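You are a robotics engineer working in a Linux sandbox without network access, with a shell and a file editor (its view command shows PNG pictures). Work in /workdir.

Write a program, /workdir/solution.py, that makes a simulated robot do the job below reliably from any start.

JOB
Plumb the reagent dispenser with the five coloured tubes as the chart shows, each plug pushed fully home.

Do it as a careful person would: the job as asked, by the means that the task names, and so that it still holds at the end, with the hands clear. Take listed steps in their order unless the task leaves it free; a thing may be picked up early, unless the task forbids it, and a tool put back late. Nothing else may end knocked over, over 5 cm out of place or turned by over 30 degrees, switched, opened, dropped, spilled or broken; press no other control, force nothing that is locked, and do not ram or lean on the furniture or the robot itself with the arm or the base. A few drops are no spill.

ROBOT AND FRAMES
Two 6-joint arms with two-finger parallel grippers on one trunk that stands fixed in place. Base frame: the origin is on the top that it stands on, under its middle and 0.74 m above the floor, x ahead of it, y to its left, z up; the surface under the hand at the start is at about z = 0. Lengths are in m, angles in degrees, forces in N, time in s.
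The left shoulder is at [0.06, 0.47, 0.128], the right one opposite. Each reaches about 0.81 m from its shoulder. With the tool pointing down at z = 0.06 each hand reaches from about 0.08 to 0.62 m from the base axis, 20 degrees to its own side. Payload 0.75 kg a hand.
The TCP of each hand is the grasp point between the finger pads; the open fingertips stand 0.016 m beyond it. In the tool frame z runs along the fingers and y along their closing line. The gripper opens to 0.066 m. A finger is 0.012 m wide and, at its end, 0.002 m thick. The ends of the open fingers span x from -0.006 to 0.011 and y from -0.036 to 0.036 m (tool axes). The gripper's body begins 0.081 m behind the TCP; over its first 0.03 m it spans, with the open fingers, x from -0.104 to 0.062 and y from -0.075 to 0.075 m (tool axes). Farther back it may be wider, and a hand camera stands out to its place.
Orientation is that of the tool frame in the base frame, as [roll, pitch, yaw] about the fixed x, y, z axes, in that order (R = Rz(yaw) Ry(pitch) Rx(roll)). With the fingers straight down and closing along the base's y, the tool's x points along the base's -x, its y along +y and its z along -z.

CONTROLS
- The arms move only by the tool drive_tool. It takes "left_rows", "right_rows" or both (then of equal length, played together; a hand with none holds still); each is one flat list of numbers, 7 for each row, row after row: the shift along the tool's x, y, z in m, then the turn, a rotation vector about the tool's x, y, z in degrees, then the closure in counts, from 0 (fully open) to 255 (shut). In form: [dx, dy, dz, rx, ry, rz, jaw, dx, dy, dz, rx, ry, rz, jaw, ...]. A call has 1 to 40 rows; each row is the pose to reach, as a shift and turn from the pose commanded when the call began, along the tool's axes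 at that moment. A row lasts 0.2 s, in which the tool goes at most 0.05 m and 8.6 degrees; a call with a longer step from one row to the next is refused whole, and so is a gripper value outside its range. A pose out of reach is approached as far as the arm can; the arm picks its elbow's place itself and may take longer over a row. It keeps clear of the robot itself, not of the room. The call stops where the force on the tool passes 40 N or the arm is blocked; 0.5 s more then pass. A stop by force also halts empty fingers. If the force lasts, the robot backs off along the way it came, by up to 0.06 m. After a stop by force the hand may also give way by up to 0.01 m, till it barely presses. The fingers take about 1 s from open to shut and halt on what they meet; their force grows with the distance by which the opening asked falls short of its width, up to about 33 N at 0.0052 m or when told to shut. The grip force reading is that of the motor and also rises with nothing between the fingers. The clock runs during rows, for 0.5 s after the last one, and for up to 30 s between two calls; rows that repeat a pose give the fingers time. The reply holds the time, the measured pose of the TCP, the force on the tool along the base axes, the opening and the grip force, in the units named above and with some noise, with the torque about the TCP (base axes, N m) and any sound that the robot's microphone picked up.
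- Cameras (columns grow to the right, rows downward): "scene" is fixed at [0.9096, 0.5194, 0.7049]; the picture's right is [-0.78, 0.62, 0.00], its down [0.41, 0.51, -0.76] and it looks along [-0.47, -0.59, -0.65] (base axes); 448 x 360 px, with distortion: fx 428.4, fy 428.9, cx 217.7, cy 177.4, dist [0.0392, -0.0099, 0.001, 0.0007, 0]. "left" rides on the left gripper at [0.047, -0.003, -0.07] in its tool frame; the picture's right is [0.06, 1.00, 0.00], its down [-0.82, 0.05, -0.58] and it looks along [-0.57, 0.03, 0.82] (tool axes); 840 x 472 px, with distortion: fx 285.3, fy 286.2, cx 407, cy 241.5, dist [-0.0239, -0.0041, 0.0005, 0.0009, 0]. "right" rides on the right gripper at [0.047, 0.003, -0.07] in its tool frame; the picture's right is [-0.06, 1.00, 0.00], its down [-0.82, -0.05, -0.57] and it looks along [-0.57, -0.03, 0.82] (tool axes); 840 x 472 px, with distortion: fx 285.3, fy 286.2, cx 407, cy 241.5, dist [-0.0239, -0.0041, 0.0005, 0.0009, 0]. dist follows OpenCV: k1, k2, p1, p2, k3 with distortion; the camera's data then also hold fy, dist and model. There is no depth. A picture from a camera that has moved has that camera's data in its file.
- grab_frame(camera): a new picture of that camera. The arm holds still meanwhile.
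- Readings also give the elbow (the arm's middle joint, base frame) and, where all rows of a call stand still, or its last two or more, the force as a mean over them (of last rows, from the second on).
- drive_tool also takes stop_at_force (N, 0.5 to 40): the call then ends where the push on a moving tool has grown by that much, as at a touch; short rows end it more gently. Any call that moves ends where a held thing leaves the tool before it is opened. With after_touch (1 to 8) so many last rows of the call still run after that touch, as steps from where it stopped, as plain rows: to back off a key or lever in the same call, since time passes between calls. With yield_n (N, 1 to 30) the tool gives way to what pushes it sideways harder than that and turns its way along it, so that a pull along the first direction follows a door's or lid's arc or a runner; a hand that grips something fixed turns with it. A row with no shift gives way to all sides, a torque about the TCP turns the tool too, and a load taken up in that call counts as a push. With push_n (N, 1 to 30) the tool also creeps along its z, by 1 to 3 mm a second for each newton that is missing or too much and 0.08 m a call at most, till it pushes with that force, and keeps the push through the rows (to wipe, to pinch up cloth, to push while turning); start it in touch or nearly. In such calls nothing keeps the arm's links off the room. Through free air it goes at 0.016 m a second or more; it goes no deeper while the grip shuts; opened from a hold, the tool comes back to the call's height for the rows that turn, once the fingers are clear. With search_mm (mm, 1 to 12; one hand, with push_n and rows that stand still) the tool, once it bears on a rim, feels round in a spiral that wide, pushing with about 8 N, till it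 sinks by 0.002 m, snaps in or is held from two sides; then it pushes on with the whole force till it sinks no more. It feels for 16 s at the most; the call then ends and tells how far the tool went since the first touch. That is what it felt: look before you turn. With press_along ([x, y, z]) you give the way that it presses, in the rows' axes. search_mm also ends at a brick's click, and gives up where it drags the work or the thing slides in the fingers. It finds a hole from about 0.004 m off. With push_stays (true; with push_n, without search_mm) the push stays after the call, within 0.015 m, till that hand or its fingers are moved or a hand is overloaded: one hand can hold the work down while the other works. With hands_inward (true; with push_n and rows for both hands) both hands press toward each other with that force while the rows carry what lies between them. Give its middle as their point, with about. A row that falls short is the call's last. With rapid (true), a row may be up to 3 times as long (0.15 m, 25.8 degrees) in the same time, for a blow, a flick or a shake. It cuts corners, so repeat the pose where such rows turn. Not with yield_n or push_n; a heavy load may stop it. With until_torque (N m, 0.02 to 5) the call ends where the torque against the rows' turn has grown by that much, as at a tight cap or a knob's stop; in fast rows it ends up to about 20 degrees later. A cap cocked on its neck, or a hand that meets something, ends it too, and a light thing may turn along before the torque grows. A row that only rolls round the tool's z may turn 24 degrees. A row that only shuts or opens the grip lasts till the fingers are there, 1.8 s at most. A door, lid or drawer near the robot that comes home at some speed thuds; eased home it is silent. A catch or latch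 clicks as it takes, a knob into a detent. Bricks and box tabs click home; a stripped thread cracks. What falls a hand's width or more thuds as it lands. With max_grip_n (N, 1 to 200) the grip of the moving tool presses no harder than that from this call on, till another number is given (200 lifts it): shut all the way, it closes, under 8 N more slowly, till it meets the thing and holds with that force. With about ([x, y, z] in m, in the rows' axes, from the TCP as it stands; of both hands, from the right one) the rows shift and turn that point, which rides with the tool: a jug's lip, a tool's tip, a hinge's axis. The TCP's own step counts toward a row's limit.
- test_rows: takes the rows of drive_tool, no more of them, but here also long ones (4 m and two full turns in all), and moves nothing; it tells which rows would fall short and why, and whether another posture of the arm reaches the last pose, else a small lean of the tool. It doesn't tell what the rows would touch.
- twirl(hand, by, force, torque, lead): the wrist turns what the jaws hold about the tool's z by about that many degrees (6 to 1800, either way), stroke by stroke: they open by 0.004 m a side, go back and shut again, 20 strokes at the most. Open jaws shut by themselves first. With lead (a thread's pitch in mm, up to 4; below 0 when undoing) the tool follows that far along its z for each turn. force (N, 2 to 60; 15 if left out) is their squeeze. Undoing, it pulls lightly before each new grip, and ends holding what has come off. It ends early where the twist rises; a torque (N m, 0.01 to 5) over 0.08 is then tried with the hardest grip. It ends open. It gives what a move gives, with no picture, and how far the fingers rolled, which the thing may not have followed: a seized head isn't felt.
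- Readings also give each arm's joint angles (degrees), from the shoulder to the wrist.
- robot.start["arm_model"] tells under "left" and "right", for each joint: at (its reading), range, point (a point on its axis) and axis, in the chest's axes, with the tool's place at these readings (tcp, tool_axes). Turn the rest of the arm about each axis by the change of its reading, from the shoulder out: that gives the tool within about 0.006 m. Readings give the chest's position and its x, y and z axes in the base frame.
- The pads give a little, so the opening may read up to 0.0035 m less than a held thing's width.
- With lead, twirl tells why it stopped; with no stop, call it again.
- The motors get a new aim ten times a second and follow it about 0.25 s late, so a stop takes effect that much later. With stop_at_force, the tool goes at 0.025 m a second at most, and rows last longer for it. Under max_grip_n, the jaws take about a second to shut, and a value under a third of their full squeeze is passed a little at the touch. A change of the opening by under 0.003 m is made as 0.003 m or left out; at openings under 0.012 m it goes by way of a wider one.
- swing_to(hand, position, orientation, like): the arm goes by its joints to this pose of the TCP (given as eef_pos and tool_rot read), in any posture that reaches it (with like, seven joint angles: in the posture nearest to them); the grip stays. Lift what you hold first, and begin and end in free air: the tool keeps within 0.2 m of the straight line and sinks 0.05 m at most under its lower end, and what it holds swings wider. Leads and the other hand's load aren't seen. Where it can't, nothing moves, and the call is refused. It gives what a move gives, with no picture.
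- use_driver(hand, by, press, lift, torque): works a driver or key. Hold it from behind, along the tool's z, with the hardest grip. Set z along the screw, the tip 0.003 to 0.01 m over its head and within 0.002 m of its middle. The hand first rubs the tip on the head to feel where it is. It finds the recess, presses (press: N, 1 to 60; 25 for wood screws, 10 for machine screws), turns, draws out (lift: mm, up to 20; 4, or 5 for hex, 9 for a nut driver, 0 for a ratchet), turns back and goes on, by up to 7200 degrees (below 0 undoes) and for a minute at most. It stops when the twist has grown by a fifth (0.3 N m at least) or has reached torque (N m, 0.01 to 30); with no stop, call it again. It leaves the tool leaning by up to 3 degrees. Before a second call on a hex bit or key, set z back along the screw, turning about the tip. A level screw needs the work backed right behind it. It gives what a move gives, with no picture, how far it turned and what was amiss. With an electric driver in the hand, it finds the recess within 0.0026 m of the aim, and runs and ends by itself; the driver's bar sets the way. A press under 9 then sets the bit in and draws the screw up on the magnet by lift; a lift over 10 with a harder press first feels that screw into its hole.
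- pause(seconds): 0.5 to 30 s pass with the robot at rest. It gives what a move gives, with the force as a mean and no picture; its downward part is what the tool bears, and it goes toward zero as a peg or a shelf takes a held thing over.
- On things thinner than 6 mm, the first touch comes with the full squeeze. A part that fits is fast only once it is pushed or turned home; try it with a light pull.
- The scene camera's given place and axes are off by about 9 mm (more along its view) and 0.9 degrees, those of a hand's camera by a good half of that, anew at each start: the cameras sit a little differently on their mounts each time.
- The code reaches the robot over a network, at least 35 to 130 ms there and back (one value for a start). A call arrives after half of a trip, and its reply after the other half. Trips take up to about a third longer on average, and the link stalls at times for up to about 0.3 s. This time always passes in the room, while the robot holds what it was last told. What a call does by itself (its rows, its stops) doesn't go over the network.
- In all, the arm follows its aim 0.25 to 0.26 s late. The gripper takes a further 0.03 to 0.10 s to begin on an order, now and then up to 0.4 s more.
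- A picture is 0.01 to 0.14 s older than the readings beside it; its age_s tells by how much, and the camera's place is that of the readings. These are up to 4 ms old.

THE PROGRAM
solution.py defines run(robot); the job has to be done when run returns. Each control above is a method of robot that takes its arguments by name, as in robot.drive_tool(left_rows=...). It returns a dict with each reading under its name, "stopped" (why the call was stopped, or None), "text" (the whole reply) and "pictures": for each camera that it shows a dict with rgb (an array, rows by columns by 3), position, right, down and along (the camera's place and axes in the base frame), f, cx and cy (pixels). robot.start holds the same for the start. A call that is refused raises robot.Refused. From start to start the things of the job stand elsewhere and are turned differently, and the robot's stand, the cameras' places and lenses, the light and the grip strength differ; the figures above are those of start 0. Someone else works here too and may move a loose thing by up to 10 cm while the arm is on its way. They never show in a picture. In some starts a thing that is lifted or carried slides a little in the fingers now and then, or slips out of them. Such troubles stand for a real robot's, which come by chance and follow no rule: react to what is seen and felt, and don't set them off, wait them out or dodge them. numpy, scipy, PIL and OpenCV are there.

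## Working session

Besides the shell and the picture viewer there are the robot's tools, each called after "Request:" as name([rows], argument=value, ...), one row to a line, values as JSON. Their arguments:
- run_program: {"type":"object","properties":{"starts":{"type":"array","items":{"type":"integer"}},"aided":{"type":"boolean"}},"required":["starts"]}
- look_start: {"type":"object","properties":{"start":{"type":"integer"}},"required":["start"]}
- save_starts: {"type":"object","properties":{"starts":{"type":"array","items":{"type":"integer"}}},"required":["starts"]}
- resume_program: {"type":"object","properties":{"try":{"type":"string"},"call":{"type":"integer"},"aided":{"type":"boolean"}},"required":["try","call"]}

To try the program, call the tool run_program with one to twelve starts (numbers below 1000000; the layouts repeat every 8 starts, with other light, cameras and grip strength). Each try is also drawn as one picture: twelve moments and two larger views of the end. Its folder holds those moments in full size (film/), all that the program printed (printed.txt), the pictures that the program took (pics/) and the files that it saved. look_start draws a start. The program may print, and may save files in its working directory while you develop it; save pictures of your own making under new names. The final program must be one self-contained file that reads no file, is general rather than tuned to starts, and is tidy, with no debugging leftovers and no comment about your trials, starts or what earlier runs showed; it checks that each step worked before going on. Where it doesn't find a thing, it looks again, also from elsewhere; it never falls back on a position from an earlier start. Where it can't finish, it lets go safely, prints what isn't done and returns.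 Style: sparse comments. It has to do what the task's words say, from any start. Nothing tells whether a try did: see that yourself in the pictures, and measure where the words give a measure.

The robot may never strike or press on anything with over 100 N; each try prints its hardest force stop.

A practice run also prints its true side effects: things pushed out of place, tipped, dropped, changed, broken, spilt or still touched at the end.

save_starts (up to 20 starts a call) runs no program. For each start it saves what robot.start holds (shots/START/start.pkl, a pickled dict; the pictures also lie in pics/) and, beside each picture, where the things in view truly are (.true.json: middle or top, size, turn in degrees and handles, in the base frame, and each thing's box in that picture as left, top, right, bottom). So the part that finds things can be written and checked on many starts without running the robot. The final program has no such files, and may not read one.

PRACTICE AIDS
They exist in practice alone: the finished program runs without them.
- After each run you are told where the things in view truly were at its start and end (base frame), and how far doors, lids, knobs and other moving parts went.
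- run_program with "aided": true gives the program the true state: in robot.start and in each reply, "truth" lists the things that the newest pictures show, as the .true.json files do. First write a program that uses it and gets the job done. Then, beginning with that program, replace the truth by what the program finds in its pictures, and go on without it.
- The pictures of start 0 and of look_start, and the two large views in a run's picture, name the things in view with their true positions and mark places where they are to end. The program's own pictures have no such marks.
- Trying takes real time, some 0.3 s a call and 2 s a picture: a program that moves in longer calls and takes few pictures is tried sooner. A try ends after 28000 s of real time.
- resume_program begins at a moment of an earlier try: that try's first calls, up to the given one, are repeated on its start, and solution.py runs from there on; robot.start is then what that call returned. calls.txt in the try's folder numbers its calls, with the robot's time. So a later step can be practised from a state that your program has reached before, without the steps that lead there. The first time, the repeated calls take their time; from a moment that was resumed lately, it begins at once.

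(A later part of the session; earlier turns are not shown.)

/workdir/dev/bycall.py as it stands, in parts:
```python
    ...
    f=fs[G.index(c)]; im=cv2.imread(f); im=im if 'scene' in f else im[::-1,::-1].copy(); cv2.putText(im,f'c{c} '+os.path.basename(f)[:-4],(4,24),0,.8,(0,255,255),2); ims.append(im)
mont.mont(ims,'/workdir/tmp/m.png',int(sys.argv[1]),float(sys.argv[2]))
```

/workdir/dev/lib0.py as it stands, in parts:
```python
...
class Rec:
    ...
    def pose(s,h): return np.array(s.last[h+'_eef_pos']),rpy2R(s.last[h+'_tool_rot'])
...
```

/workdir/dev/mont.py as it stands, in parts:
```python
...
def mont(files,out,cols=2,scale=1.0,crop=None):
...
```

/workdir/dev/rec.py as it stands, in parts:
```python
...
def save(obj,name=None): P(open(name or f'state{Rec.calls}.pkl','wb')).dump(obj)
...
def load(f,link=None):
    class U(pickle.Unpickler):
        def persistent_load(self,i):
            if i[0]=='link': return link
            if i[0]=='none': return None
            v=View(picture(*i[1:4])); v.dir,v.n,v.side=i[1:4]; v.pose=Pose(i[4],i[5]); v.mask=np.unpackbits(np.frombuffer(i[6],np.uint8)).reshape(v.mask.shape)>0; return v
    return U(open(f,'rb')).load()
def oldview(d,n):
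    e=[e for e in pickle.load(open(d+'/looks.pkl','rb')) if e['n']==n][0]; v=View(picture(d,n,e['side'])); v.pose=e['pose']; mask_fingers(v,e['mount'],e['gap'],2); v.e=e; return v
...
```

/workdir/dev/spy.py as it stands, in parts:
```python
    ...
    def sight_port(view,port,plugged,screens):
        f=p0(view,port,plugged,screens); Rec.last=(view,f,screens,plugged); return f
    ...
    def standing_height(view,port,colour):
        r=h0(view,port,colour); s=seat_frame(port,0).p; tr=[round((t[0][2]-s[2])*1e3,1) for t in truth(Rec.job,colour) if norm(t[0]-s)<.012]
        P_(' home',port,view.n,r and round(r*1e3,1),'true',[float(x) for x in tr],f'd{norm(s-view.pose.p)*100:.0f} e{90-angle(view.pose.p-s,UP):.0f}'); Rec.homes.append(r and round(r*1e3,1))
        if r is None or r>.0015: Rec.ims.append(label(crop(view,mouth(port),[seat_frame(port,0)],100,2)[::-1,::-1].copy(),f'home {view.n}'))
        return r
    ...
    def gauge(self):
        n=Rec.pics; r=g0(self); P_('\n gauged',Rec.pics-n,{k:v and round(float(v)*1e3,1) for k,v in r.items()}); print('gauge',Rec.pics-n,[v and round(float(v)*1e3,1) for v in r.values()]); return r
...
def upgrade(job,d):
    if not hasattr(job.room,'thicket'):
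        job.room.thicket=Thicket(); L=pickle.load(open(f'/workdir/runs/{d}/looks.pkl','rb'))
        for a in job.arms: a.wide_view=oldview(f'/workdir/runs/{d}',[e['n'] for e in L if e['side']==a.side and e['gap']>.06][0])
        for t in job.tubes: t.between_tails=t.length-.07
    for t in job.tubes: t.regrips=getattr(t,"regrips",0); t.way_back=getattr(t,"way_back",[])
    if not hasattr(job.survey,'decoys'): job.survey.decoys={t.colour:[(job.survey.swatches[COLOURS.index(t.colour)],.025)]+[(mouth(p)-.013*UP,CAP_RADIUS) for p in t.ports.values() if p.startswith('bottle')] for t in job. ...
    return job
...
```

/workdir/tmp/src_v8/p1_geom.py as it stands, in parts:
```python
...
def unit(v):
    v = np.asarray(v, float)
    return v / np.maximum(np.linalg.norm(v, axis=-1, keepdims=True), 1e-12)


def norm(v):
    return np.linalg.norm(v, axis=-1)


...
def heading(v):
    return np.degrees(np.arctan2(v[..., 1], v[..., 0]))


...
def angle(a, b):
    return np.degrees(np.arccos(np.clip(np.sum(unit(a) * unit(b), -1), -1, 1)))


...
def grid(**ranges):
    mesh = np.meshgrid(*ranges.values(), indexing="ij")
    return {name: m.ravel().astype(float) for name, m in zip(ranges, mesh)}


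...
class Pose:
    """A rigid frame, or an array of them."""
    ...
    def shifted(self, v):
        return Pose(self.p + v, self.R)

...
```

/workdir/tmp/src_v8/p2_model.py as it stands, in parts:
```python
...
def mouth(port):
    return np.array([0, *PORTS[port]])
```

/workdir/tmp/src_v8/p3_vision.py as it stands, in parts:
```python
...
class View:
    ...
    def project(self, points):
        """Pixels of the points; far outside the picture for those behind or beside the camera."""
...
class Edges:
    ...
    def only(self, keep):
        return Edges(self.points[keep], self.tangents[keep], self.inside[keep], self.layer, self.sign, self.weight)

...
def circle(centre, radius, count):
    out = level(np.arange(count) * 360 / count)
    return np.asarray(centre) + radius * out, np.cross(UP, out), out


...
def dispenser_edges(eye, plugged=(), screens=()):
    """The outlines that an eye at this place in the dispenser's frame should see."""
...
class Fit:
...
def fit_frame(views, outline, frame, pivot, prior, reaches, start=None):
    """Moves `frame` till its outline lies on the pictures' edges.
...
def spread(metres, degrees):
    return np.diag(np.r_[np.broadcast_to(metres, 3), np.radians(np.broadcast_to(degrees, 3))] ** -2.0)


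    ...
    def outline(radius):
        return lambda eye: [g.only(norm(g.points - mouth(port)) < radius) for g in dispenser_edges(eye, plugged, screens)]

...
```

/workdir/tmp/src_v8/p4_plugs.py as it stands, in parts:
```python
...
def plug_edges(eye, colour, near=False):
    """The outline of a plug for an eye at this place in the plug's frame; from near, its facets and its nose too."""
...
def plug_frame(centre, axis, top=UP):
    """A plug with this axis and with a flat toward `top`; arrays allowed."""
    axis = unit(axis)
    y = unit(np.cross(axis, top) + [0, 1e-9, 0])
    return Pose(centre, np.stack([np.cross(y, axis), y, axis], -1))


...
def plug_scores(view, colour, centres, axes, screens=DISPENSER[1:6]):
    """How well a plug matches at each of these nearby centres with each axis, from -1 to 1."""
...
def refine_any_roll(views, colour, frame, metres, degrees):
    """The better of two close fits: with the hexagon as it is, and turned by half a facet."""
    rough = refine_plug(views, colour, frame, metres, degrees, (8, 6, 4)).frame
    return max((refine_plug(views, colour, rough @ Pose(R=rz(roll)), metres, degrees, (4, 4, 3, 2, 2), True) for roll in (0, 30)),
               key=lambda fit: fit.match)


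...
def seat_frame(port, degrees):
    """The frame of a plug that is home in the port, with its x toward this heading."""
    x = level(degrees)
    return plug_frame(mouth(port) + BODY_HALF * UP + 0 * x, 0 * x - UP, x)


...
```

```bash
cd /workdir; cat > dev/k17.py <<'E'
import re,glob,numpy as np,collections
R=[]
for f in sorted(glob.glob('/workdir/runs/0[34]*/log.txt')):
    for m in re.finditer(r'home ((?:\w+ )+?)(\d+) (\S+) true \[([^\]]*)\] d(\d+) e(-?\d+)',open(f).read()):
        R.append((f.split('/')[-2],m[1].strip(),int(m[2]),None if m[3]=='None' else float(m[3]),m[4],int(m[5]),int(m[6])))
print(len(R),collections.Counter(r[4] for r in R), collections.Counter(r[0][:3] for r in R))
G=[r for r in R if r[3] is not None and r[4]=='-1.0' and r[0]>'036']
for p in sorted({r[1] for r in G}):
    v=np.array([r[3] for r in G if r[1]==p]); print(p,len(v),v.mean().round(2),v.std().round(2),v.min(),v.max())
for lo,hi in((0,12),(12,17),(17,22),(22,27),(27,40)):
    v=np.array([r[3] for r in G if lo<=r[6]<hi]); print(lo,hi,len(v),v.mean().round(2),v.std().round(2))
for lo,hi in((0,13),(13,15),(15,17),(17,25)):
    v=np.array([r[3] for r in G if lo<=r[5]<hi]); print('d',lo,hi,len(v),v.mean().round(2),v.std().round(2))
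for r in R:
    if r[4] not in('-1.0',''): print(r)
E
python dev/k17.py
```

```text
443 Counter({'-1.0': 221, '-0.6': 152, '0.4': 31, '1.4': 11, '': 11, '2.4': 4, '0.0': 4, '4.4': 3, '6.4': 2, '5.4': 2, '1.0': 2}) Counter({'031': 130, '035': 121, '041': 109, '033': 57, '030': 12, '032': 11, '040': 2, '036': 1})
bottle A 11 0.63 0.47 -0.1 1.4
bottle B 10 0.37 0.34 -0.1 0.8
bottle C 12 0.37 0.38 -0.3 0.8
nozzle 14 1.03 0.31 0.5 1.6
pump IN 10 0.36 0.48 -0.4 0.9
pump OUT 11 0.35 0.22 -0.0 0.7
valve 1 10 0.4 0.47 -0.7 1.1
valve 2 11 0.72 0.32 0.4 1.5
valve 3 10 0.48 0.41 -0.1 1.0
valve OUT 8 0.48 0.39 0.1 1.1
0 12 7 0.67 0.38
12 17 22 0.71 0.42
17 22 38 0.61 0.41
22 27 24 0.39 0.37
27 40 16 0.29 0.51
d 0 13 36 0.53 0.44
d 13 15 28 0.64 0.38
d 15 17 23 0.49 0.47
d 17 25 20 0.46 0.48
('030_start3', 'valve OUT', 33, 1.3, '-0.6', 12, 18)
('030_start3', 'pump IN', 35, 0.8, '-0.6', 13, 15)
('030_start3', 'valve 1', 44, 1.0, '-0.6', 17, 17)
('030_start3', 'valve 2', 44, 0.8, '-0.6', 18, 16)
('030_start3', 'bottle B', 44, 0.6, '-0.6', 19, -3)
('030_start3', 'bottle C', 45, 0.8, '-0.6', 14, 26)
('030_start3', 'bottle A', 45, 1.4, '-0.6', 18, 20)
('030_start3', 'valve 3', 46, 0.3, '-0.6', 19, 28)
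('030_start3', 'nozzle', 47, 0.3, '-0.6', 13, 26)
('030_start3', 'pump OUT', 48, 0.6, '-0.6', 14, 23)
('030_start3', 'pump IN', 48, 1.1, '-0.6', 16, 19)
('030_start3', 'valve OUT', 49, 1.2, '-0.6', 18, 19)
('031_start12', 'valve 2', 29, 0.8, '-0.6', 13, 14)
('031_start12', 'bottle A', 32, 1.1, '-0.6', 12, 19)
('031_start12', 'valve 3', 53, 1.4, '-0.6', 13, 18)
('031_start12', 'bottle B', 56, 0.9, '-0.6', 12, 32)
('031_start12', 'nozzle', 171, 2.0, '0.4', 12, 18)
('031_start12', 'pump OUT', 174, 0.8, '-0.6', 12, 21)
('031_start12', 'pump IN', 208, 0.7, '-0.6', 12, 10)
('031_start12', 'valve OUT', 216, 1.1, '-0.6', 13, 18)
('031_start12', 'valve 2', 223, 1.0, '-0.6', 16, 28)
('031_start12', 'bottle A', 224, 0.9, '-0.6', 14, 28)
('031_start12', 'bottle B', 224, 1.5, '0.4', 18, 22)
('031_start12', 'valve 3', 225, 3.8, '2.4', 15, 20)
('031_start12', 'valve OUT', 225, 0.8, '-0.6', 12, 25)
('031_start12', 'valve 3', 226, 3.2, '2.4', 18, 28)
('031_start12', 'pump OUT', 226, 0.8, '-0.6', 17, 25)
('031_start12', 'pump IN', 226, 1.2, '-0.6', 16, 27)
('031_start12', 'valve 3', 227, 3.5, '2.4', 16, 27)
('031_start12', 'nozzle', 228, -2.4, '0.4', 14, 10)
('031_start12', 'valve 3', 229, 4.2, '2.4', 13, 18)
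('031_start12', 'valve 3', 230, 3.4, '1.4', 12, 17)
('031_start12', 'valve 3', 231, 3.5, '1.4', 13, 17)
('031_start12', 'valve 3', 232, 3.1, '1.4', 13, 17)
('031_start12', 'bottle B', 238, 1.6, '0.4', 13, 18)
('031_start12', 'valve 2', 389, 0.8, '-0.6', 18, 19)
('031_start12', 'valve OUT', 389, 2.8, '1.4', 13, 28)
('031_start12', 'bottle A', 390, 0.9, '-0.6', 13, 23)
('031_start12', 'nozzle', 391, -1.5, '0.4', 15, 28)
('031_start12', 'pump OUT', 392, 1.0, '-0.6', 14, 13)
('031_start12', 'pump IN', 392, 1.7, '-0.6', 17, 10)
('031_start12', 'pump IN', 393, 1.1, '-0.6', 17, 26)
('031_start12', 'pump IN', 395, 1.0, '-0.6', 18, 16)
('031_start12', 'valve OUT', 395, 2.7, '1.4', 12, 30)
('031_start12', 'valve OUT', 396, 3.2, '1.4', 14, 30)
('031_start12', 'valve OUT', 582, 2.5, '1.4', 14, 27)
('031_start12', 'valve OUT', 583, 2.9, '1.4', 14, 26)
('031_start12', 'valve OUT', 584, 3.0, '1.4', 14, 25)
('031_start12', 'valve OUT', 585, 2.6, '1.4', 14, 26)
('031_start12', 'valve OUT', 586, 2.0, '0.4', 14, 28)
('031_start12', 'valve OUT', 587, 2.2, '0.4', 14, 26)
('031_start12', 'valve OUT', 588, 2.3, '0.4', 14, 25)
('031_start12', 'valve OUT', 589, 2.3, '0.4', 14, 26)
('031_start12', 'valve OUT', 590, 2.4, '0.4', 14, 26)
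('031_start12', 'valve OUT', 591, 2.2, '0.4', 14, 26)
('031_start12', 'valve OUT', 592, 2.1, '0.4', 14, 25)
('031_start12', 'valve OUT', 593, 2.1, '0.4', 14, 26)
('031_start12', 'valve OUT', 594, 2.2, '0.4', 14, 25)
('031_start12', 'valve OUT', 595, 1.9, '0.4', 14, 25)
('031_start12', 'valve OUT', 596, 1.9, '0.4', 14, 26)
('031_start12', 'valve OUT', 597, 2.2, '0.4', 14, 25)
('031_start12', 'valve OUT', 598, 1.9, '0.4', 14, 26)
('031_start12', 'valve OUT', 599, 2.2, '0.4', 14, 26)
('031_start12', 'valve OUT', 600, 2.2, '0.4', 13, 24)
('031_start12', 'valve OUT', 601, 2.2, '0.4', 14, 26)
('031_start12', 'valve OUT', 602, 2.1, '0.4', 14, 25)
('031_start12', 'valve OUT', 603, 2.1, '0.4', 14, 26)
('031_start12', 'valve OUT', 604, 2.3, '0.4', 14, 26)
('031_start12', 'valve OUT', 605, 2.5, '1.4', 14, 25)
('031_start12', 'valve 2', 611, 1.0, '-0.6', 19, 26)
('031_start12', 'bottle A', 612, 0.9, '-0.6', 15, 30)
('031_start12', 'nozzle', 613, 1.8, '0.4', 13, 29)
('031_start12', 'nozzle', 614, 1.4, '0.4', 12, 11)
('031_start12', 'pump OUT', 614, 0.6, '-0.6', 20, 17)
('031_start12', 'nozzle', 615, -2.4, '0.4', 14, 29)
('031_start12', 'pump IN', 616, 1.3, '-0.6', 19, 16)
('031_start12', 'valve OUT', 617, 2.4, '0.4', 16, 29)
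('031_start12', 'valve OUT', 618, 2.2, '0.4', 14, 28)
('031_start12', 'valve OUT', 619, 2.1, '0.4', 16, 22)
('031_start13', 'valve 1', 28, 1.3, '-0.6', 12, 20)
('031_start13', 'bottle C', 31, 1.0, '-0.6', 13, 21)
('031_start13', 'nozzle', 55, 0.2, '-0.6', 12, 10)
('031_start13', 'pump OUT', 58, 1.0, '-0.6', 13, 21)
('031_start13', 'valve 2', 77, 1.2, '-0.6', 12, 20)
('031_start13', 'bottle A', 80, 1.3, '-0.6', 13, 23)
('031_start13', 'valve OUT', 128, 0.9, '-0.6', 12, 17)
('031_start13', 'pump IN', 131, 1.0, '-0.6', 12, 23)
('031_start13', 'valve 1', 267, 1.2, '-0.6', 18, 24)
('031_start13', 'valve 2', 267, 1.4, '-0.6', 15, 29)
('031_start13', 'bottle C', 268, 0.8, '-0.6', 17, 15)
('031_start13', 'nozzle', 269, 0.7, '-0.6', 17, 28)
('031_start13', 'pump OUT', 270, 0.9, '-0.6', 17, 28)
('031_start13', 'valve OUT', 273, 0.6, '-0.6', 17, 25)
('031_start13', 'pump IN', 273, 0.9, '-0.6', 15, 24)
('031_start13', 'valve 2', 279, 1.3, '-0.6', 12, 18)
('031_start13', 'valve 2', 290, 1.2, '-0.6', 12, 20)
('031_start13', 'bottle A', 293, 1.1, '-0.6', 13, 19)
('031_start13', 'valve 1', 388, 1.2, '-0.6', 18, 24)
('031_start13', 'valve 2', 388, 1.1, '-0.6', 15, 29)
('031_start13', 'bottle C', 389, 0.9, '-0.6', 18, 19)
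('031_start13', 'bottle A', 389, 1.0, '-0.6', 20, 18)
('031_start13', 'nozzle', 390, -3.1, '-0.6', 13, 20)
('031_start13', 'pump OUT', 391, 0.9, '-0.6', 18, 29)
('031_start13', 'valve 3', 456, 6.0, '4.4', 12, 33)
('031_start13', 'valve 3', 457, 6.1, '4.4', 12, 21)
('031_start13', 'valve 3', 458, 1.7, '0.4', 12, 19)
('031_start13', 'bottle B', 461, 1.3, '-0.6', 13, 22)
('031_start13', 'valve 1', 470, 1.3, '-0.6', 18, 17)
('031_start13', 'valve 2', 470, 1.4, '-0.6', 15, 21)
('031_start13', 'bottle C', 471, 0.8, '-0.6', 19, 23)
('031_start13', 'bottle A', 471, 1.2, '-0.6', 17, 26)
('031_start13', 'bottle B', 471, 0.7, '-0.6', 16, 26)
('031_start13', 'nozzle', 472, 1.4, '-0.6', 14, 7)
('031_start13', 'pump OUT', 473, 0.6, '-0.6', 18, 28)
('031_start13', 'valve OUT', 474, 0.9, '-0.6', 18, 29)
('031_start13', 'pump IN', 475, 0.8, '-0.6', 16, 29)
('031_start8', 'valve 1', 31, 1.3, '-0.6', 14, 19)
('031_start8', 'bottle C', 34, 1.3, '-0.6', 13, 22)
('031_start8', 'valve 2', 53, 1.3, '-0.6', 13, 15)
('031_start8', 'bottle A', 56, 1.6, '-0.6', 12, 26)
('031_start8', 'valve 3', 84, 1.4, '-0.6', 14, 18)
('031_start8', 'bottle B', 87, 1.4, '-0.6', 12, 21)
('031_start8', 'valve OUT', 363, 1.5, '-0.6', 13, 17)
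('031_start8', 'pump IN', 366, 1.1, '-0.6', 12, 33)
('031_start8', 'bottle C', 374, 1.3, '-0.6', 18, 20)
('031_start8', 'bottle A', 374, 1.4, '-0.6', 15, 25)
('031_start8', 'bottle B', 374, 1.6, '-0.6', 15, 24)
('031_start8', 'pump IN', 375, 1.2, '-0.6', 17, 30)
('031_start8', 'bottle C', 618, 1.3, '-0.6', 16, 11)
('031_start8', 'bottle A', 618, 1.5, '-0.6', 19, 9)
('031_start8', 'bottle B', 618, 1.5, '-0.6', 16, 11)
('031_start8', 'pump IN', 619, 1.2, '-0.6', 16, 19)
('031_start8', 'bottle C', 867, 0.7, '-0.6', 16, 1)
('031_start8', 'bottle A', 867, 1.7, '-0.6', 20, 1)
('031_start8', 'bottle B', 867, 1.4, '-0.6', 17, 1)
('031_start8', 'bottle A', 868, 1.5, '-0.6', 16, 6)
('031_start8', 'bottle A', 869, 1.2, '-0.6', 15, 24)
('031_start8', 'pump IN', 870, 1.0, '-0.6', 16, 19)
('032_start16', 'valve 1', 32, 0.9, '-0.6', 13, 17)
('032_start16', 'bottle C', 35, 1.1, '-0.6', 13, 17)
('032_start16', 'nozzle', 56, 7.6, '6.4', 12, 24)
('032_start16', 'nozzle', 57, 3.5, '6.4', 14, 13)
('032_start16', 'nozzle', 58, 1.0, '-0.6', 13, 15)
('032_start16', 'pump OUT', 61, 1.1, '-0.6', 13, 19)
('032_start16', 'valve 2', 80, 0.4, '-0.6', 13, 12)
('032_start16', 'bottle A', 83, 1.4, '-0.6', 12, 19)
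('032_start16', 'valve 3', 110, 0.7, '-0.6', 13, 16)
('032_start16', 'bottle B', 113, 0.8, '-0.6', 13, 0)
('032_start16', 'valve OUT', 148, 0.8, '-0.6', 13, 28)
('033_start19', 'nozzle', 29, -2.6, '-0.6', 13, 18)
('033_start19', 'pump OUT', 32, 1.1, '-0.6', 13, 22)
('033_start19', 'valve 1', 50, 0.9, '-0.6', 13, 20)
('033_start19', 'bottle C', 53, 0.8, '-0.6', 13, 17)
('033_start19', 'valve 2', 71, 1.0, '-0.6', 13, 18)
('033_start19', 'bottle A', 74, 0.8, '-0.6', 13, 24)
('033_start19', 'valve 3', 94, 1.5, '-0.6', 13, 22)
('033_start19', 'bottle B', 97, 1.0, '-0.6', 13, 25)
('033_start19', 'pump IN', 130, 0.9, '-0.6', 13, 17)
('033_start19', 'pump IN', 175, 1.0, '-0.6', 13, 19)
('033_start19', 'nozzle', 215, 0.9, '-0.6', 14, 14)
('033_start19', 'pump OUT', 216, 1.0, '-0.6', 17, 21)
('033_start19', 'valve 1', 217, 1.1, '-0.6', 17, 19)
('033_start19', 'bottle C', 217, 0.6, '-0.6', 16, -2)
('033_start19', 'valve 2', 217, 1.0, '-0.6', 18, 18)
('033_start19', 'bottle B', 217, 1.1, '-0.6', 19, -1)
('033_start19', 'bottle A', 218, 1.2, '-0.6', 15, 9)
('033_start20', 'nozzle', 34, 2.1, '4.4', 13, 17)
('033_start20', 'pump OUT', 37, 0.8, '-0.6', 13, 19)
('033_start20', 'valve 1', 62, 1.3, '-0.6', 13, 18)
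('033_start20', 'bottle C', 65, 0.6, '-0.6', 13, 13)
('033_start20', 'valve 2', 84, 1.2, '-0.6', 13, 23)
('033_start20', 'bottle A', 87, 1.1, '-0.6', 13, 16)
('033_start20', 'valve 3', 135, 1.0, '-0.6', 13, 20)
('033_start20', 'bottle B', 139, 0.5, '-0.6', 13, -5)
('033_start20', 'pump IN', 160, 0.7, '-0.6', 13, 23)
('033_start21', 'valve 1', 30, 1.5, '-0.6', 12, 19)
('033_start21', 'bottle C', 33, 0.6, '-0.6', 12, 10)
('033_start21', 'valve 2', 51, 1.3, '-0.6', 12, 18)
('033_start21', 'bottle A', 55, 1.5, '-0.6', 11, 19)
('033_start21', 'nozzle', 74, 1.3, '-0.6', 12, 20)
('033_start21', 'pump OUT', 77, 0.7, '-0.6', 12, 19)
('033_start21', 'valve 3', 103, 1.1, '-0.6', 12, 19)
('033_start21', 'bottle B', 108, None, '-0.6', 12, 16)
('033_start24', 'nozzle', 36, 7.2, '5.4', 13, 23)
('033_start24', 'nozzle', 37, 7.4, '5.4', 14, 17)
('033_start24', 'nozzle', 38, -3.6, '-0.6', 14, 13)
('033_start24', 'pump OUT', 41, 0.7, '-0.6', 12, 22)
('033_start24', 'valve 1', 60, 1.1, '-0.6', 13, 19)
('033_start24', 'bottle C', 63, 0.5, '-0.6', 12, 9)
('033_start24', 'valve 2', 82, 1.0, '-0.6', 13, 17)
('033_start24', 'bottle A', 86, 0.6, '-0.6', 12, 15)
('033_start24', 'valve 3', 138, 1.3, '-0.6', 13, 17)
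('033_start24', 'bottle B', 141, 1.1, '-0.6', 12, 16)
('033_start24', 'valve OUT', 175, 0.9, '-0.6', 14, 10)
('033_start24', 'pump IN', 179, 0.6, '-0.6', 12, 16)
('033_start24', 'nozzle', 186, 1.5, '-0.6', 13, 6)
('033_start24', 'pump OUT', 186, 1.4, '-0.6', 21, 13)
('033_start24', 'valve 1', 187, 0.7, '-0.6', 18, 21)
('033_start24', 'bottle C', 187, 0.5, '-0.6', 15, 2)
('033_start24', 'valve 2', 187, 0.9, '-0.6', 20, 19)
('033_start24', 'bottle B', 187, 0.7, '-0.6', 17, 2)
('033_start24', 'bottle A', 188, 1.2, '-0.6', 14, 17)
('033_start24', 'valve 3', 189, 0.9, '-0.6', 18, 20)
('033_start24', 'valve OUT', 189, 0.9, '-0.6', 20, 18)
('033_start24', 'pump IN', 190, 0.1, '-0.6', 19, 30)
('035_start42', 'valve 2', 142, 1.4, '1.0', 20, 26)
('035_start42', 'valve 2', 189, 2.8, '1.0', 13, 17)
('035_start46', 'nozzle', 41, 1.0, '0.0', 13, 20)
('040_start48', 'pump OUT', 35, 0.5, '0.0', 13, 20)
('041_start58', 'valve OUT', 161, 0.9, '0.0', 13, 17)
('041_start58', 'valve OUT', 179, 1.4, '0.0', 14, 32)
```

```bash
cd /workdir/dev; cat > k18.py <<'E'
"""collects gauge views -> tmp/gauge.pkl"""
from spy import *
COL={'bottle A':'red','valve 2':'red','bottle B':'yellow','valve 3':'yellow','bottle C':'blue','valve 1':'blue','valve OUT':'green','pump IN':'green','pump OUT':'orange','nozzle':'orange'}
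out=[]
for f in sorted(glob.glob('/workdir/runs/0[34]*/log.txt')):
    d=os.path.dirname(f); pl={}
    if not os.path.exists(d+'/looks.pkl'): continue
    L={e['n']:e for e in pickle.load(open(d+'/looks.pkl','rb'))}
    for m in re.finditer(r'home ((?:\w+ )+?)(\d+) (\S+) true \[([^\]]+)\] d(\d+) e(-?\d+)',open(f).read()):
        port,n=m[1].strip(),int(m[2]); t=float(m[4]); t=round(t+(0.6 if abs(t%1-.4)<.05 else 1)); pl[port]=COL[port]
        try: v=oldview(d,n)
        except Exception as e: print(d,n,repr(e)); continue
        fit=sight_port(v,port,pl,[])
        out.append(dict(d=d,n=n,port=port,col=COL[port],true=t,plugged=dict(pl),p=fit.frame.p,R=fit.frame.R,found=fit.found,h=standing_height(v.at(fit.frame),port,COL[port])))
pickle.dump(out,open('/workdir/tmp/gauge.pkl','wb'))
for t in sorted({e['true'] for e in out}):
    v=np.array([e['h'] for e in out if e['true']==t and e['h'] is not None])*1e3; print(t,len(v),v.mean().round(2),v.std().round(2),v.min().round(1),v.max().round(1))
E
time python k18.py
```

```text
0 371 0.51 0.45 -0.7 1.7
1 35 1.4 0.5 0.5 2.6
2 13 2.06 0.48 1.4 2.9
3 4 3.04 0.34 2.5 3.3
5 3 5.7 0.28 5.3 5.9
6 2 7.52 0.16 7.4 7.7
7 2 7.92 0.02 7.9 7.9
real	1m43.871s
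user	1m43.029s
sys	0m0.808s
```

```bash
cd /workdir/dev; cat > k19.py <<'E'
from spy import *
import sys
G=pickle.load(open('/workdir/tmp/gauge.pkl','rb'))
G0=sorted([e for e in G if e['true']==0 and e['h'] is not None],key=lambda e:e['h'])
pick=G0[:6]+G0[-6:]+[e for e in G if e['true']==1][::6][:6]+[e for e in G if e['true']==2][::2][:6]
ims=[]
for e in pick:
    v=oldview(e['d'],e['n']).at(Pose(e['p'],e['R'])); m=mouth(e['port']); ray=unit(m-v.pose.p); r=unit(np.cross(ray,UP)); u=np.cross(r,ray)
    g=grid(b=np.linspace(.034,-.014,400),a=np.linspace(-.018,.018,300)); P=m+g['a'][:,None]*r+g['b'][:,None]*u
    uv=v.project(P).reshape(400,300,2).astype(np.float32); im=cv2.remap(v.photo.pixels[...,::-1].copy(),uv[...,0],uv[...,1],cv2.INTER_CUBIC)
    def put(P,c):
        d=P-v.pose.p; X=v.pose.p+d*(((m-v.pose.p)@ray)/(d@ray))[:,None]-m
        for a,b in zip(X@r,X@u): cv2.circle(im,(int((a+.018)/.036*299),int((.034-b)/.048*399)),1,c,-1)
    for gr in dispenser_edges(v.pose.p,e['plugged']): put(gr.points,(255,0,255))
    cv2.putText(im,f"{e['true']} {e['h']*1e3:.1f} e{90-angle(-ray,UP):.0f}",(4,24),0,.7,(0,255,255),2); ims.append(im)
mont.mont(ims,'/workdir/tmp/m.png',6,1)
E
python k19.py
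```

```text
(no output)
```

View /workdir/tmp/m.png

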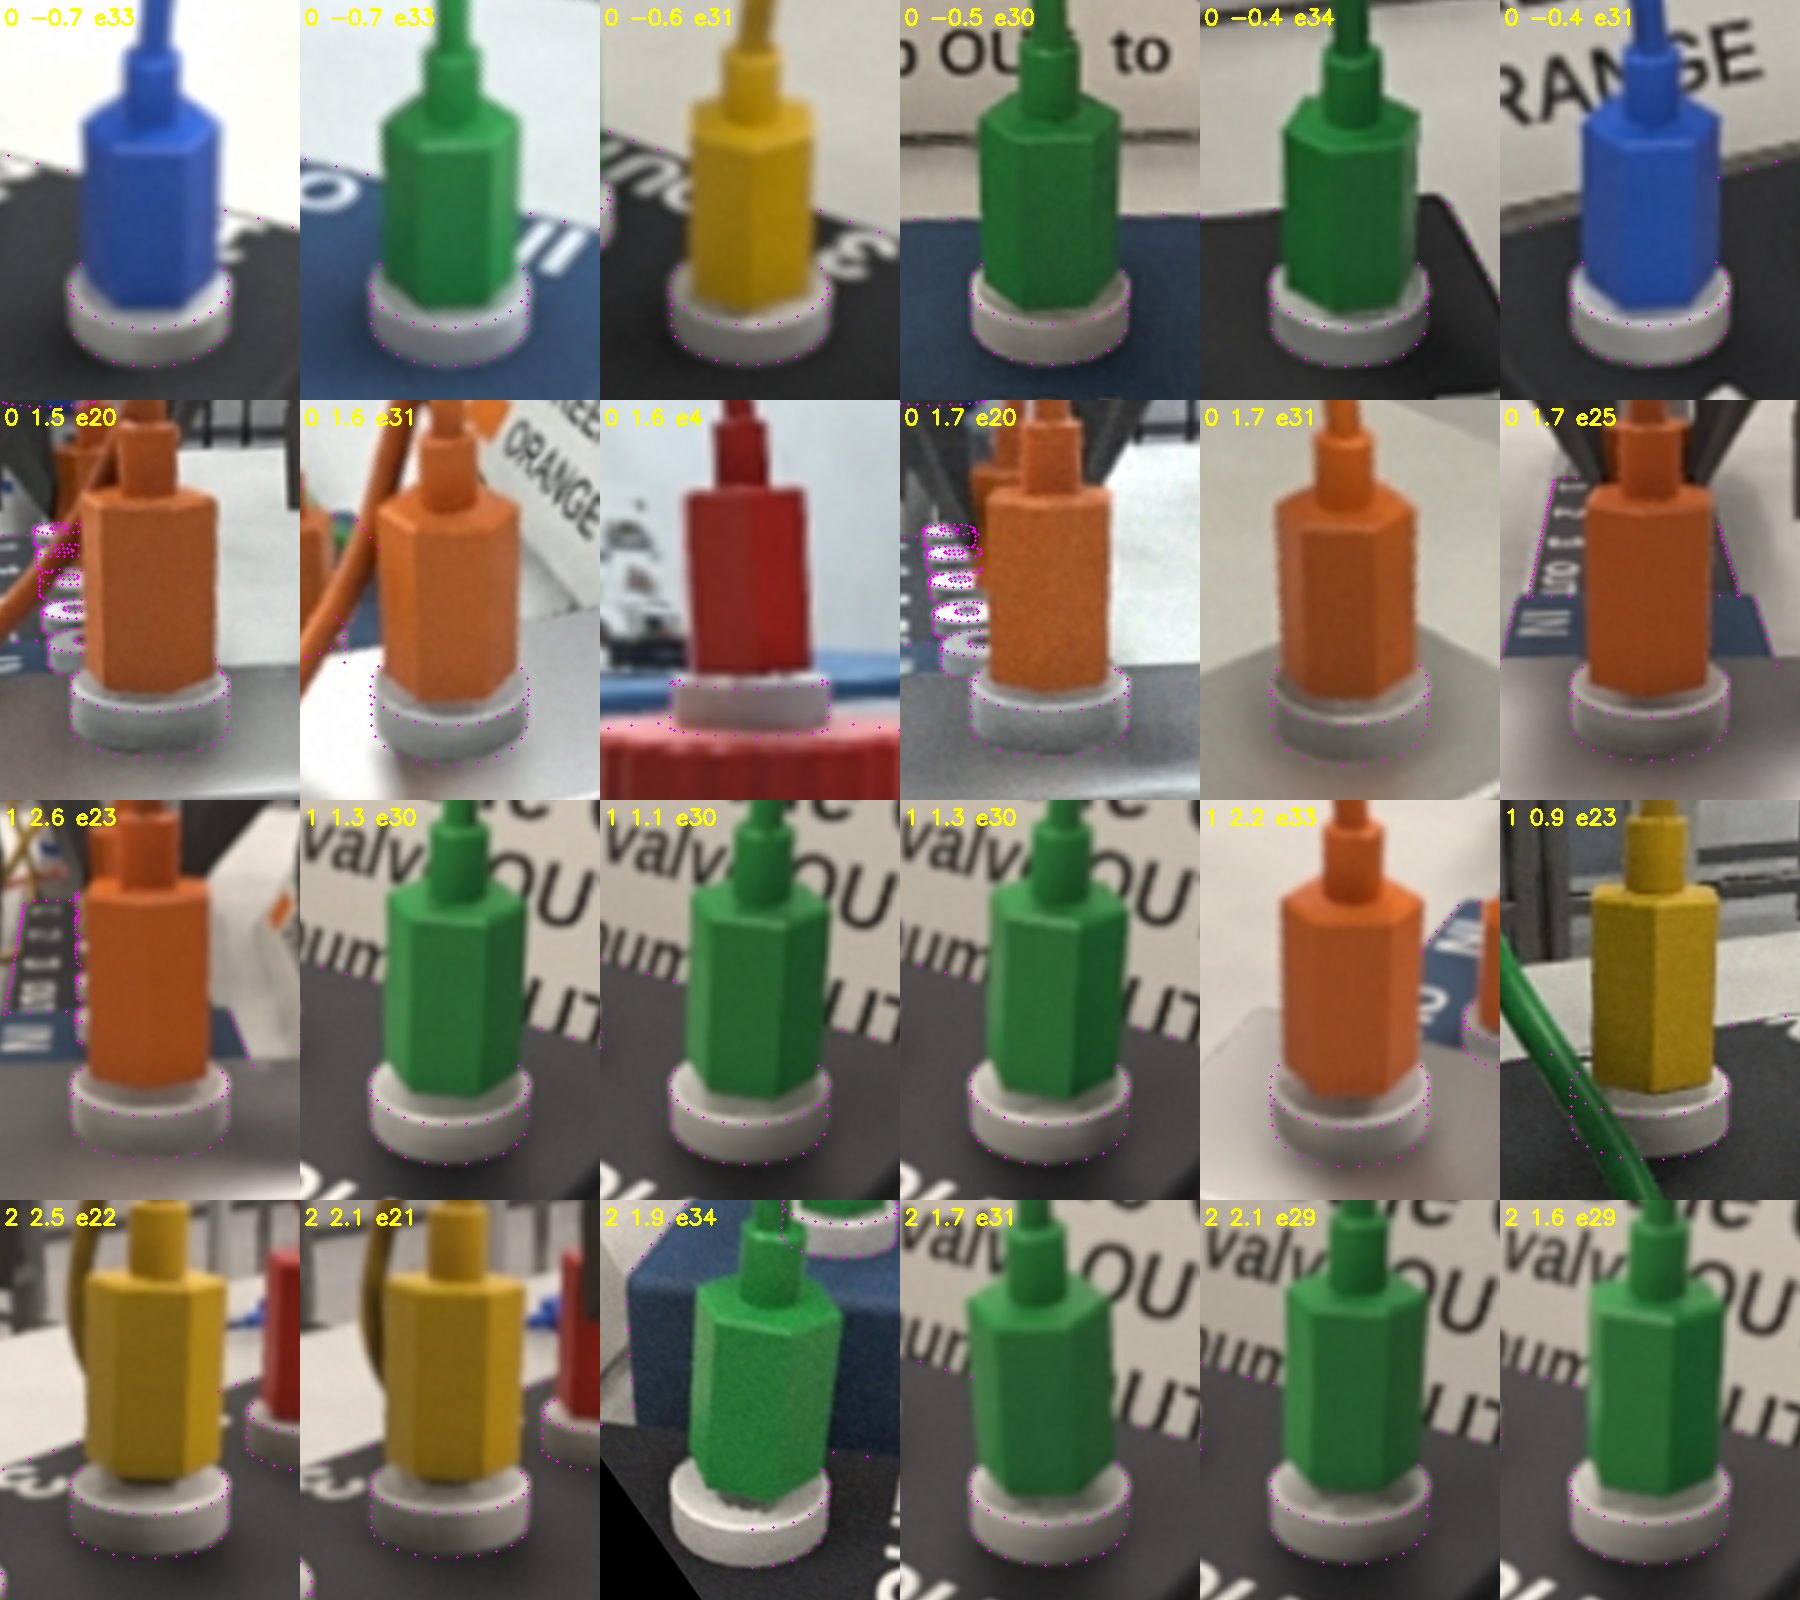

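```bash
cd /workdir/dev; cat > k20.py <<'E'
from spy import *
import sys
G=pickle.load(open('/workdir/tmp/gauge.pkl','rb'))
G=[e for e in G if e['true']<4 and e['h'] is not None]
def part(f):
    return lambda col: (lambda eye:[g.only(f(g)) for g in plug_edges(eye,col,True)])
def refit(v,e,fr,outline,m,dg,pivot=None):
    axes=np.kron(np.eye(2),fr.R)
    return fit_frame([v],outline(e['col']),fr,mouth(e['port'])-.003*UP if pivot is None else pivot,axes@spread(m,dg)@axes.T,(3,2,2,1.5))
rows=[]
for e in G:
    v=oldview(e['d'],e['n']).at(Pose(e['p'],e['R'])); port=e['port']; seat=seat_frame(port,heading(v.pose.p-mouth(port))); s0=seat.shifted(e['h']*UP)
    body=lambda col:(lambda eye:[g for g in plug_edges(eye,col,True) if g.layer!=WHITE])
    fits=[refit(v,e,s0@Pose(R=rz(r)),body,(.0002,.0002,.003),(3,3,20)) for r in (0,20,40)]; f=max(fits,key=lambda f:f.match); F=f.frame
    z=lambda fr:(fr.p[2]-seat.p[2])*1e3
    bot=refit(v,e,F,part(lambda g:(g.points[:,2]>.0108)&(g.points[:,2]<.0112)),(.00002,.00002,.003),(.01,.01,.01)).frame
    top=refit(v,e,F,part(lambda g:(g.points[:,2]<-.0108)),(.00002,.00002,.003),(.01,.01,.01)).frame
    to=unit((v.pose.p-seat.p)*[1,1,0])
    rows.append([e['true'],list(PORTS).index(port),90-angle(v.pose.p-seat.p,UP),norm(v.pose.p-seat.p),e['h']*1e3,z(F),z(bot),z(top),np.degrees(-F.R[:,2]@to),np.degrees(-F.R[:,2]@np.cross(UP,to)),f.match,int(e['d'].split('/')[-1][:3])*1000+int(e['d'].split('start')[1])])
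np.save('/workdir/tmp/g.npy',rows)
E
time python k20.py; cat > k21.py <<'E'
import numpy as np
np.set_printoptions(precision=2,suppress=True,linewidth=170)
A=np.load('/workdir/tmp/g.npy'); H=A[A[:,0]==0]
for name,m in (('bottle',H[:,1]<3),('valve',(H[:,1]>=3)&(H[:,1]<7)),('pump',(H[:,1]>=7)&(H[:,1]<9)),('nozzle',H[:,1]==9)):
    print(name,m.sum(),'mean',H[m,4:10].mean(0),'sd',H[m,4:10].std(0))
for lo,hi in((-9,12),(12,17),(17,22),(22,27),(27,40)):
    m=(H[:,2]>=lo)&(H[:,2]<hi)&(H[:,1]<9); print(lo,hi,m.sum(),'mean',H[m,4:10].mean(0),'sd',H[m,4:10].std(0))
for t in (1,2,3):
    m=A[:,0]==t; print(t,m.sum(),'mean',A[m,4:10].mean(0),'sd',A[m,4:10].std(0))
N=H[H[:,1]<9]; print(np.corrcoef(N[:,2:11].T))
for r in np.unique(N[:,11]): m=N[:,11]==r; print(int(r),m.sum(),N[m,4:8].mean(0),N[m,4:8].std(0))
E
python k21.py
```

```text
bottle 119 mean [ 0.58  0.45  0.82  0.25 -1.57 -0.15] sd [0.41 0.37 0.44 0.35 2.31 0.91]
valve 136 mean [ 0.43  0.41  0.95  0.23 -0.84  0.03] sd [0.39 0.39 0.45 0.34 2.26 0.85]
pump 80 mean [ 0.31  0.27  0.9   0.11 -0.8   0.1 ] sd [0.42 0.39 0.43 0.3  2.45 0.83]
nozzle 36 mean [ 1.01  0.78  1.02  0.51 -2.21 -0.23] sd [0.41 0.45 0.41 0.37 2.14 0.77]
-9 12 43 mean [ 0.65  0.49  0.63  0.3  -2.1  -0.46] sd [0.35 0.36 0.35 0.41 1.21 0.88]
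12 17 68 mean [ 0.64  0.36  0.57  0.2  -2.71  0.03] sd [0.34 0.23 0.32 0.26 1.79 0.72]
17 22 118 mean [ 0.51  0.34  0.86  0.19 -1.6   0.05] sd [0.37 0.25 0.4  0.25 2.27 0.82]
22 27 62 mean [0.23 0.33 1.2  0.18 0.59 0.01] sd [0.4  0.4  0.32 0.33 1.43 1.08]
27 40 44 mean [0.16 0.59 1.3  0.23 1.4  0.11] sd [0.42 0.7  0.34 0.51 1.72 0.75]
1 35 mean [ 1.4   1.39  2.31  1.33 -0.11  0.78] sd [0.5  0.53 0.52 0.47 1.68 1.61]
2 13 mean [2.06 2.34 3.12 2.09 0.74 0.95] sd [0.48 0.69 0.62 0.57 2.66 2.15]
3 4 mean [ 3.04  3.04  3.76  2.73 -0.35 -1.21] sd [0.34 0.21 0.47 0.47 1.65 2.52]
[[ 1.    0.21 -0.4   0.02  0.51 -0.03  0.5   0.16 -0.29]
 [ 0.21  1.    0.04  0.24  0.28 -0.01  0.3  -0.04 -0.12]
 [-0.4   0.04  1.    0.58 -0.15  0.41 -0.52 -0.11  0.11]
 [ 0.02  0.24  0.58  1.    0.43  0.73  0.22 -0.11  0.15]
 [ 0.51  0.28 -0.15  0.43  1.    0.52  0.77 -0.06  0.03]
 [-0.03 -0.01  0.41  0.73  0.52  1.    0.25 -0.11  0.36]
 [ 0.5   0.3  -0.52  0.22  0.77  0.25  1.   -0.01  0.05]
 [ 0.16 -0.04 -0.11 -0.11 -0.06 -0.11 -0.01  1.   -0.06]
 [-0.29 -0.12  0.11  0.15  0.03  0.36  0.05 -0.06  1.  ]]
30003 11 [0.57 0.35 0.77 0.03] [0.56 0.41 0.32 0.29]
31008 22 [0.75 0.7  1.28 0.58] [0.43 0.32 0.36 0.28]
31012 22 [0.46 0.49 1.01 0.27] [0.45 0.41 0.42 0.32]
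31013 30 [0.36 0.49 1.2  0.28] [0.28 0.45 0.4  0.3 ]
32016 8 [0.51 0.32 0.58 0.09] [0.36 0.25 0.18 0.17]
33019 15 [0.49 0.27 0.86 0.19] [0.29 0.18 0.39 0.21]
33020 8 [0.46 0.27 0.78 0.04] [0.26 0.24 0.47 0.28]
33021 6 [0.48 0.39 0.87 0.32] [0.11 0.24 0.45 0.28]
33024 18 [0.49 0.26 0.64 0.06] [0.45 0.34 0.45 0.38]
35041 19 [0.5  0.29 0.72 0.08] [0.53 0.42 0.35 0.28]
35042 18 [0.23 0.24 0.7  0.08] [0.35 0.33 0.37 0.21]
35043 18 [0.54 0.46 0.9  0.32] [0.34 0.26 0.32 0.28]
35044 6 [0.21 0.17 0.72 0.12] [0.19 0.18 0.36 0.21]
35045 18 [0.45 0.41 0.7  0.18] [0.4  0.49 0.39 0.44]
35046 5 [0.   0.14 0.84 0.01] [0.11 0.13 0.26 0.17]
35047 18 [0.34 0.36 0.84 0.18] [0.42 0.38 0.44 0.35]
36046 1 [-0.2  -0.05  0.85 -0.06] [0. 0. 0. 0.]
41056 5 [0.38 0.37 0.99 0.33] [0.25 0.2  0.35 0.19]
41057 18 [0.35 0.43 1.25 0.29] [0.35 0.41 0.39 0.31]
41058 16 [0.54 0.35 0.81 0.11] [0.5  0.43 0.44 0.44]
41060 17 [0.44 0.65 1.03 0.39] [0.32 0.46 0.41 0.26]
41062 18 [0.57 0.3  0.69 0.15] [0.49 0.26 0.38 0.32]
41063 18 [0.47 0.31 0.76 0.1 ] [0.38 0.33 0.46 0.28]
real	1m0.673s
user	1m0.455s
sys	0m0.822s
```

```bash
cd /workdir/dev; cat > k20.py <<'E'
from spy import *
import sys
G=pickle.load(open('/workdir/tmp/gauge.pkl','rb'))
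G=[e for e in G if e['true']<4 and e['h'] is not None]
rows=[]
for e in G:
    v=oldview(e['d'],e['n']).at(Pose(e['p'],e['R'])); port=e['port']; col=e['col']; seat=seat_frame(port,heading(v.pose.p-mouth(port)))
    centres=seat.p+0.001*np.arange(10)[:,None]*UP; scores=plug_scores(v,col,centres,-UP[None]); out=[]
    z=lambda fr:(fr.p[2]-seat.p[2])*1e3
    for tilt in (1,3):
        F=refine_any_roll([v],col,Pose(centres[np.argmax(scores)],seat.R),(0.0003,0.0003,0.003),(tilt,tilt,20)).frame
        up=plug_frame(F.p,-UP,F.R[:,0])
        def top(fr,lo,hi,m=(.0003,.0003,.003)):
            axes=np.kron(np.eye(2),fr.R)
            return fit_frame([v],lambda eye:[g.only((g.points[:,2]<hi)&(g.points[:,2]>lo)) for g in plug_edges(eye,col,True)],fr,fr.p,axes@spread(m,.01)@axes.T,(2,2,1.5)).frame
        out+=[z(F),z(top(F,-1,-.0108)),z(top(F,-1,-.0108,(2e-5,2e-5,.003))),z(top(F,-.0112,-.0108,(2e-5,2e-5,.003))),z(top(up,-1,-.0108))]
    rows.append([e['true'],list(PORTS).index(port),90-angle(v.pose.p-seat.p,UP),norm(v.pose.p-seat.p),*out])
np.save('/workdir/tmp/g.npy',rows)
E
time python k20.py; cat > k21.py <<'E'
import numpy as np
np.set_printoptions(precision=2,suppress=True,linewidth=190)
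A=np.load('/workdir/tmp/g.npy'); H=A[A[:,0]==0]
for name,m in (('bottle',H[:,1]<3),('valve',(H[:,1]>=3)&(H[:,1]<7)),('pump',(H[:,1]>=7)&(H[:,1]<9)),('nozzle',H[:,1]==9)):
    print(name,m.sum(),'mean',H[m,4:].mean(0),'sd',H[m,4:].std(0))
for lo,hi in((-9,12),(12,17),(17,22),(22,27),(27,40)):
    m=(H[:,2]>=lo)&(H[:,2]<hi)&(H[:,1]<9); print(lo,hi,m.sum(),'mean',H[m,4:].mean(0),'sd',H[m,4:].std(0))
for t in (0,1,2,3):
    m=A[:,0]==t; print(t,m.sum(),'mean',A[m,4:].mean(0),'sd',A[m,4:].std(0))
for p in (50,90,97,99,100): print(p,np.percentile(H[:,4:],p,axis=0))
print(A[A[:,0]==2][:,1:])
E
python k21.py
```

```text
bottle 119 mean [0.58 0.17 0.18 0.18 0.15 0.62 0.34 0.34 0.34 0.14] sd [0.41 0.35 0.33 0.34 0.35 0.35 0.37 0.37 0.38 0.35]
valve 136 mean [0.43 0.09 0.08 0.07 0.06 0.62 0.33 0.33 0.34 0.06] sd [0.39 0.31 0.32 0.31 0.31 0.29 0.32 0.32 0.33 0.31]
pump 80 mean [ 0.31  0.04  0.04  0.05 -0.04  0.47  0.18  0.18  0.18 -0.05] sd [0.42 0.37 0.36 0.42 0.3  0.36 0.34 0.34 0.35 0.29]
nozzle 36 mean [1.01 0.51 0.51 0.5  0.51 1.02 0.61 0.61 0.6  0.44] sd [0.41 0.45 0.45 0.46 0.46 0.32 0.41 0.4  0.41 0.37]
-9 12 43 mean [0.65 0.3  0.29 0.3  0.24 0.51 0.32 0.32 0.32 0.21] sd [0.35 0.43 0.44 0.43 0.42 0.4  0.44 0.44 0.44 0.41]
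12 17 68 mean [0.64 0.13 0.13 0.12 0.08 0.53 0.36 0.36 0.37 0.08] sd [0.34 0.33 0.31 0.32 0.28 0.25 0.28 0.28 0.3  0.3 ]
17 22 118 mean [0.51 0.13 0.13 0.14 0.12 0.55 0.28 0.28 0.29 0.11] sd [0.37 0.26 0.26 0.31 0.26 0.31 0.31 0.31 0.32 0.25]
22 27 62 mean [ 0.23  0.02  0.02  0.02 -0.01  0.69  0.28  0.28  0.29 -0.  ] sd [0.4  0.34 0.34 0.34 0.35 0.38 0.38 0.38 0.39 0.35]
27 40 44 mean [ 0.16 -0.08 -0.08 -0.09 -0.15  0.67  0.25  0.25  0.25 -0.14] sd [0.42 0.33 0.34 0.33 0.33 0.29 0.39 0.38 0.38 0.33]
0 371 mean [0.51 0.14 0.14 0.14 0.11 0.63 0.33 0.33 0.33 0.1 ] sd [0.45 0.37 0.37 0.38 0.37 0.36 0.37 0.37 0.37 0.35]
1 35 mean [1.4  1.22 1.22 1.22 1.16 1.91 1.62 1.56 1.64 1.17] sd [0.5  0.38 0.38 0.38 0.35 0.41 0.47 0.47 0.47 0.35]
2 13 mean [2.06 1.85 1.84 1.93 1.81 2.45 2.11 2.11 2.1  1.84] sd [0.48 0.47 0.49 0.55 0.45 0.4  0.41 0.41 0.41 0.46]
3 4 mean [3.04 2.66 2.63 2.65 2.65 3.23 2.86 2.86 2.86 2.66] sd [0.34 0.48 0.5  0.47 0.51 0.22 0.31 0.31 0.31 0.49]
50 [0.5  0.12 0.12 0.11 0.09 0.62 0.31 0.31 0.32 0.07]
90 [1.09 0.58 0.57 0.58 0.56 1.07 0.77 0.78 0.79 0.56]
97 [1.43 0.89 0.9  0.93 0.84 1.32 1.08 1.1  1.11 0.76]
99 [1.57 1.07 1.03 1.24 1.04 1.58 1.21 1.21 1.31 0.97]
100 [1.69 2.06 2.06 2.07 2.06 1.94 1.76 1.75 1.77 1.6 ]
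[[ 5.   17.25  0.12  2.52  2.48  2.48  2.46  2.46  2.53  2.49  2.49  2.48  2.51]
 [ 5.   17.19  0.13  2.51  2.48  2.48  2.48  2.51  2.5   2.48  2.48  2.47  2.51]
 [ 5.   16.69  0.13  2.13  2.11  2.11  2.1   2.13  2.54  2.47  2.47  2.49  2.13]
 [ 6.   28.16  0.13  1.57  1.38  1.37  1.36  1.49  2.39  2.26  2.25  2.23  1.58]
 [ 6.   29.61  0.12  1.87  1.78  1.77  1.77  1.87  2.49  2.    1.98  1.96  1.96]
 [ 6.   29.59  0.14  2.9   2.42  2.46  2.45  2.04  3.11  2.51  2.49  2.48  2.13]
 [ 6.   26.63  0.14  1.68  1.59  1.59  1.6   1.6   2.24  1.93  1.92  1.9   1.6 ]
 [ 6.   25.58  0.14  2.05  1.98  1.98  1.98  1.93  2.77  2.11  2.11  2.1   1.94]
 [ 6.   25.12  0.14  2.15  2.09  2.09  2.09  2.05  2.89  2.26  2.29  2.19  2.06]
 [ 6.   25.46  0.14  1.65  1.6   1.6   1.6   1.56  2.43  1.77  1.77  1.77  1.56]
 [ 6.   24.91  0.14  1.55  1.49  1.5   1.5   1.35  2.28  2.15  2.19  2.17  1.34]
 [ 4.   25.83  0.2   1.38  0.8   0.73  0.78  0.75  1.32  0.9   0.91  0.9   0.75]
 [ 4.   16.75  0.13  2.77  1.8   1.8   2.91  1.82  2.35  2.08  2.08  2.12  1.81]]
real	1m41.395s
user	1m41.292s
sys	0m0.624s
```

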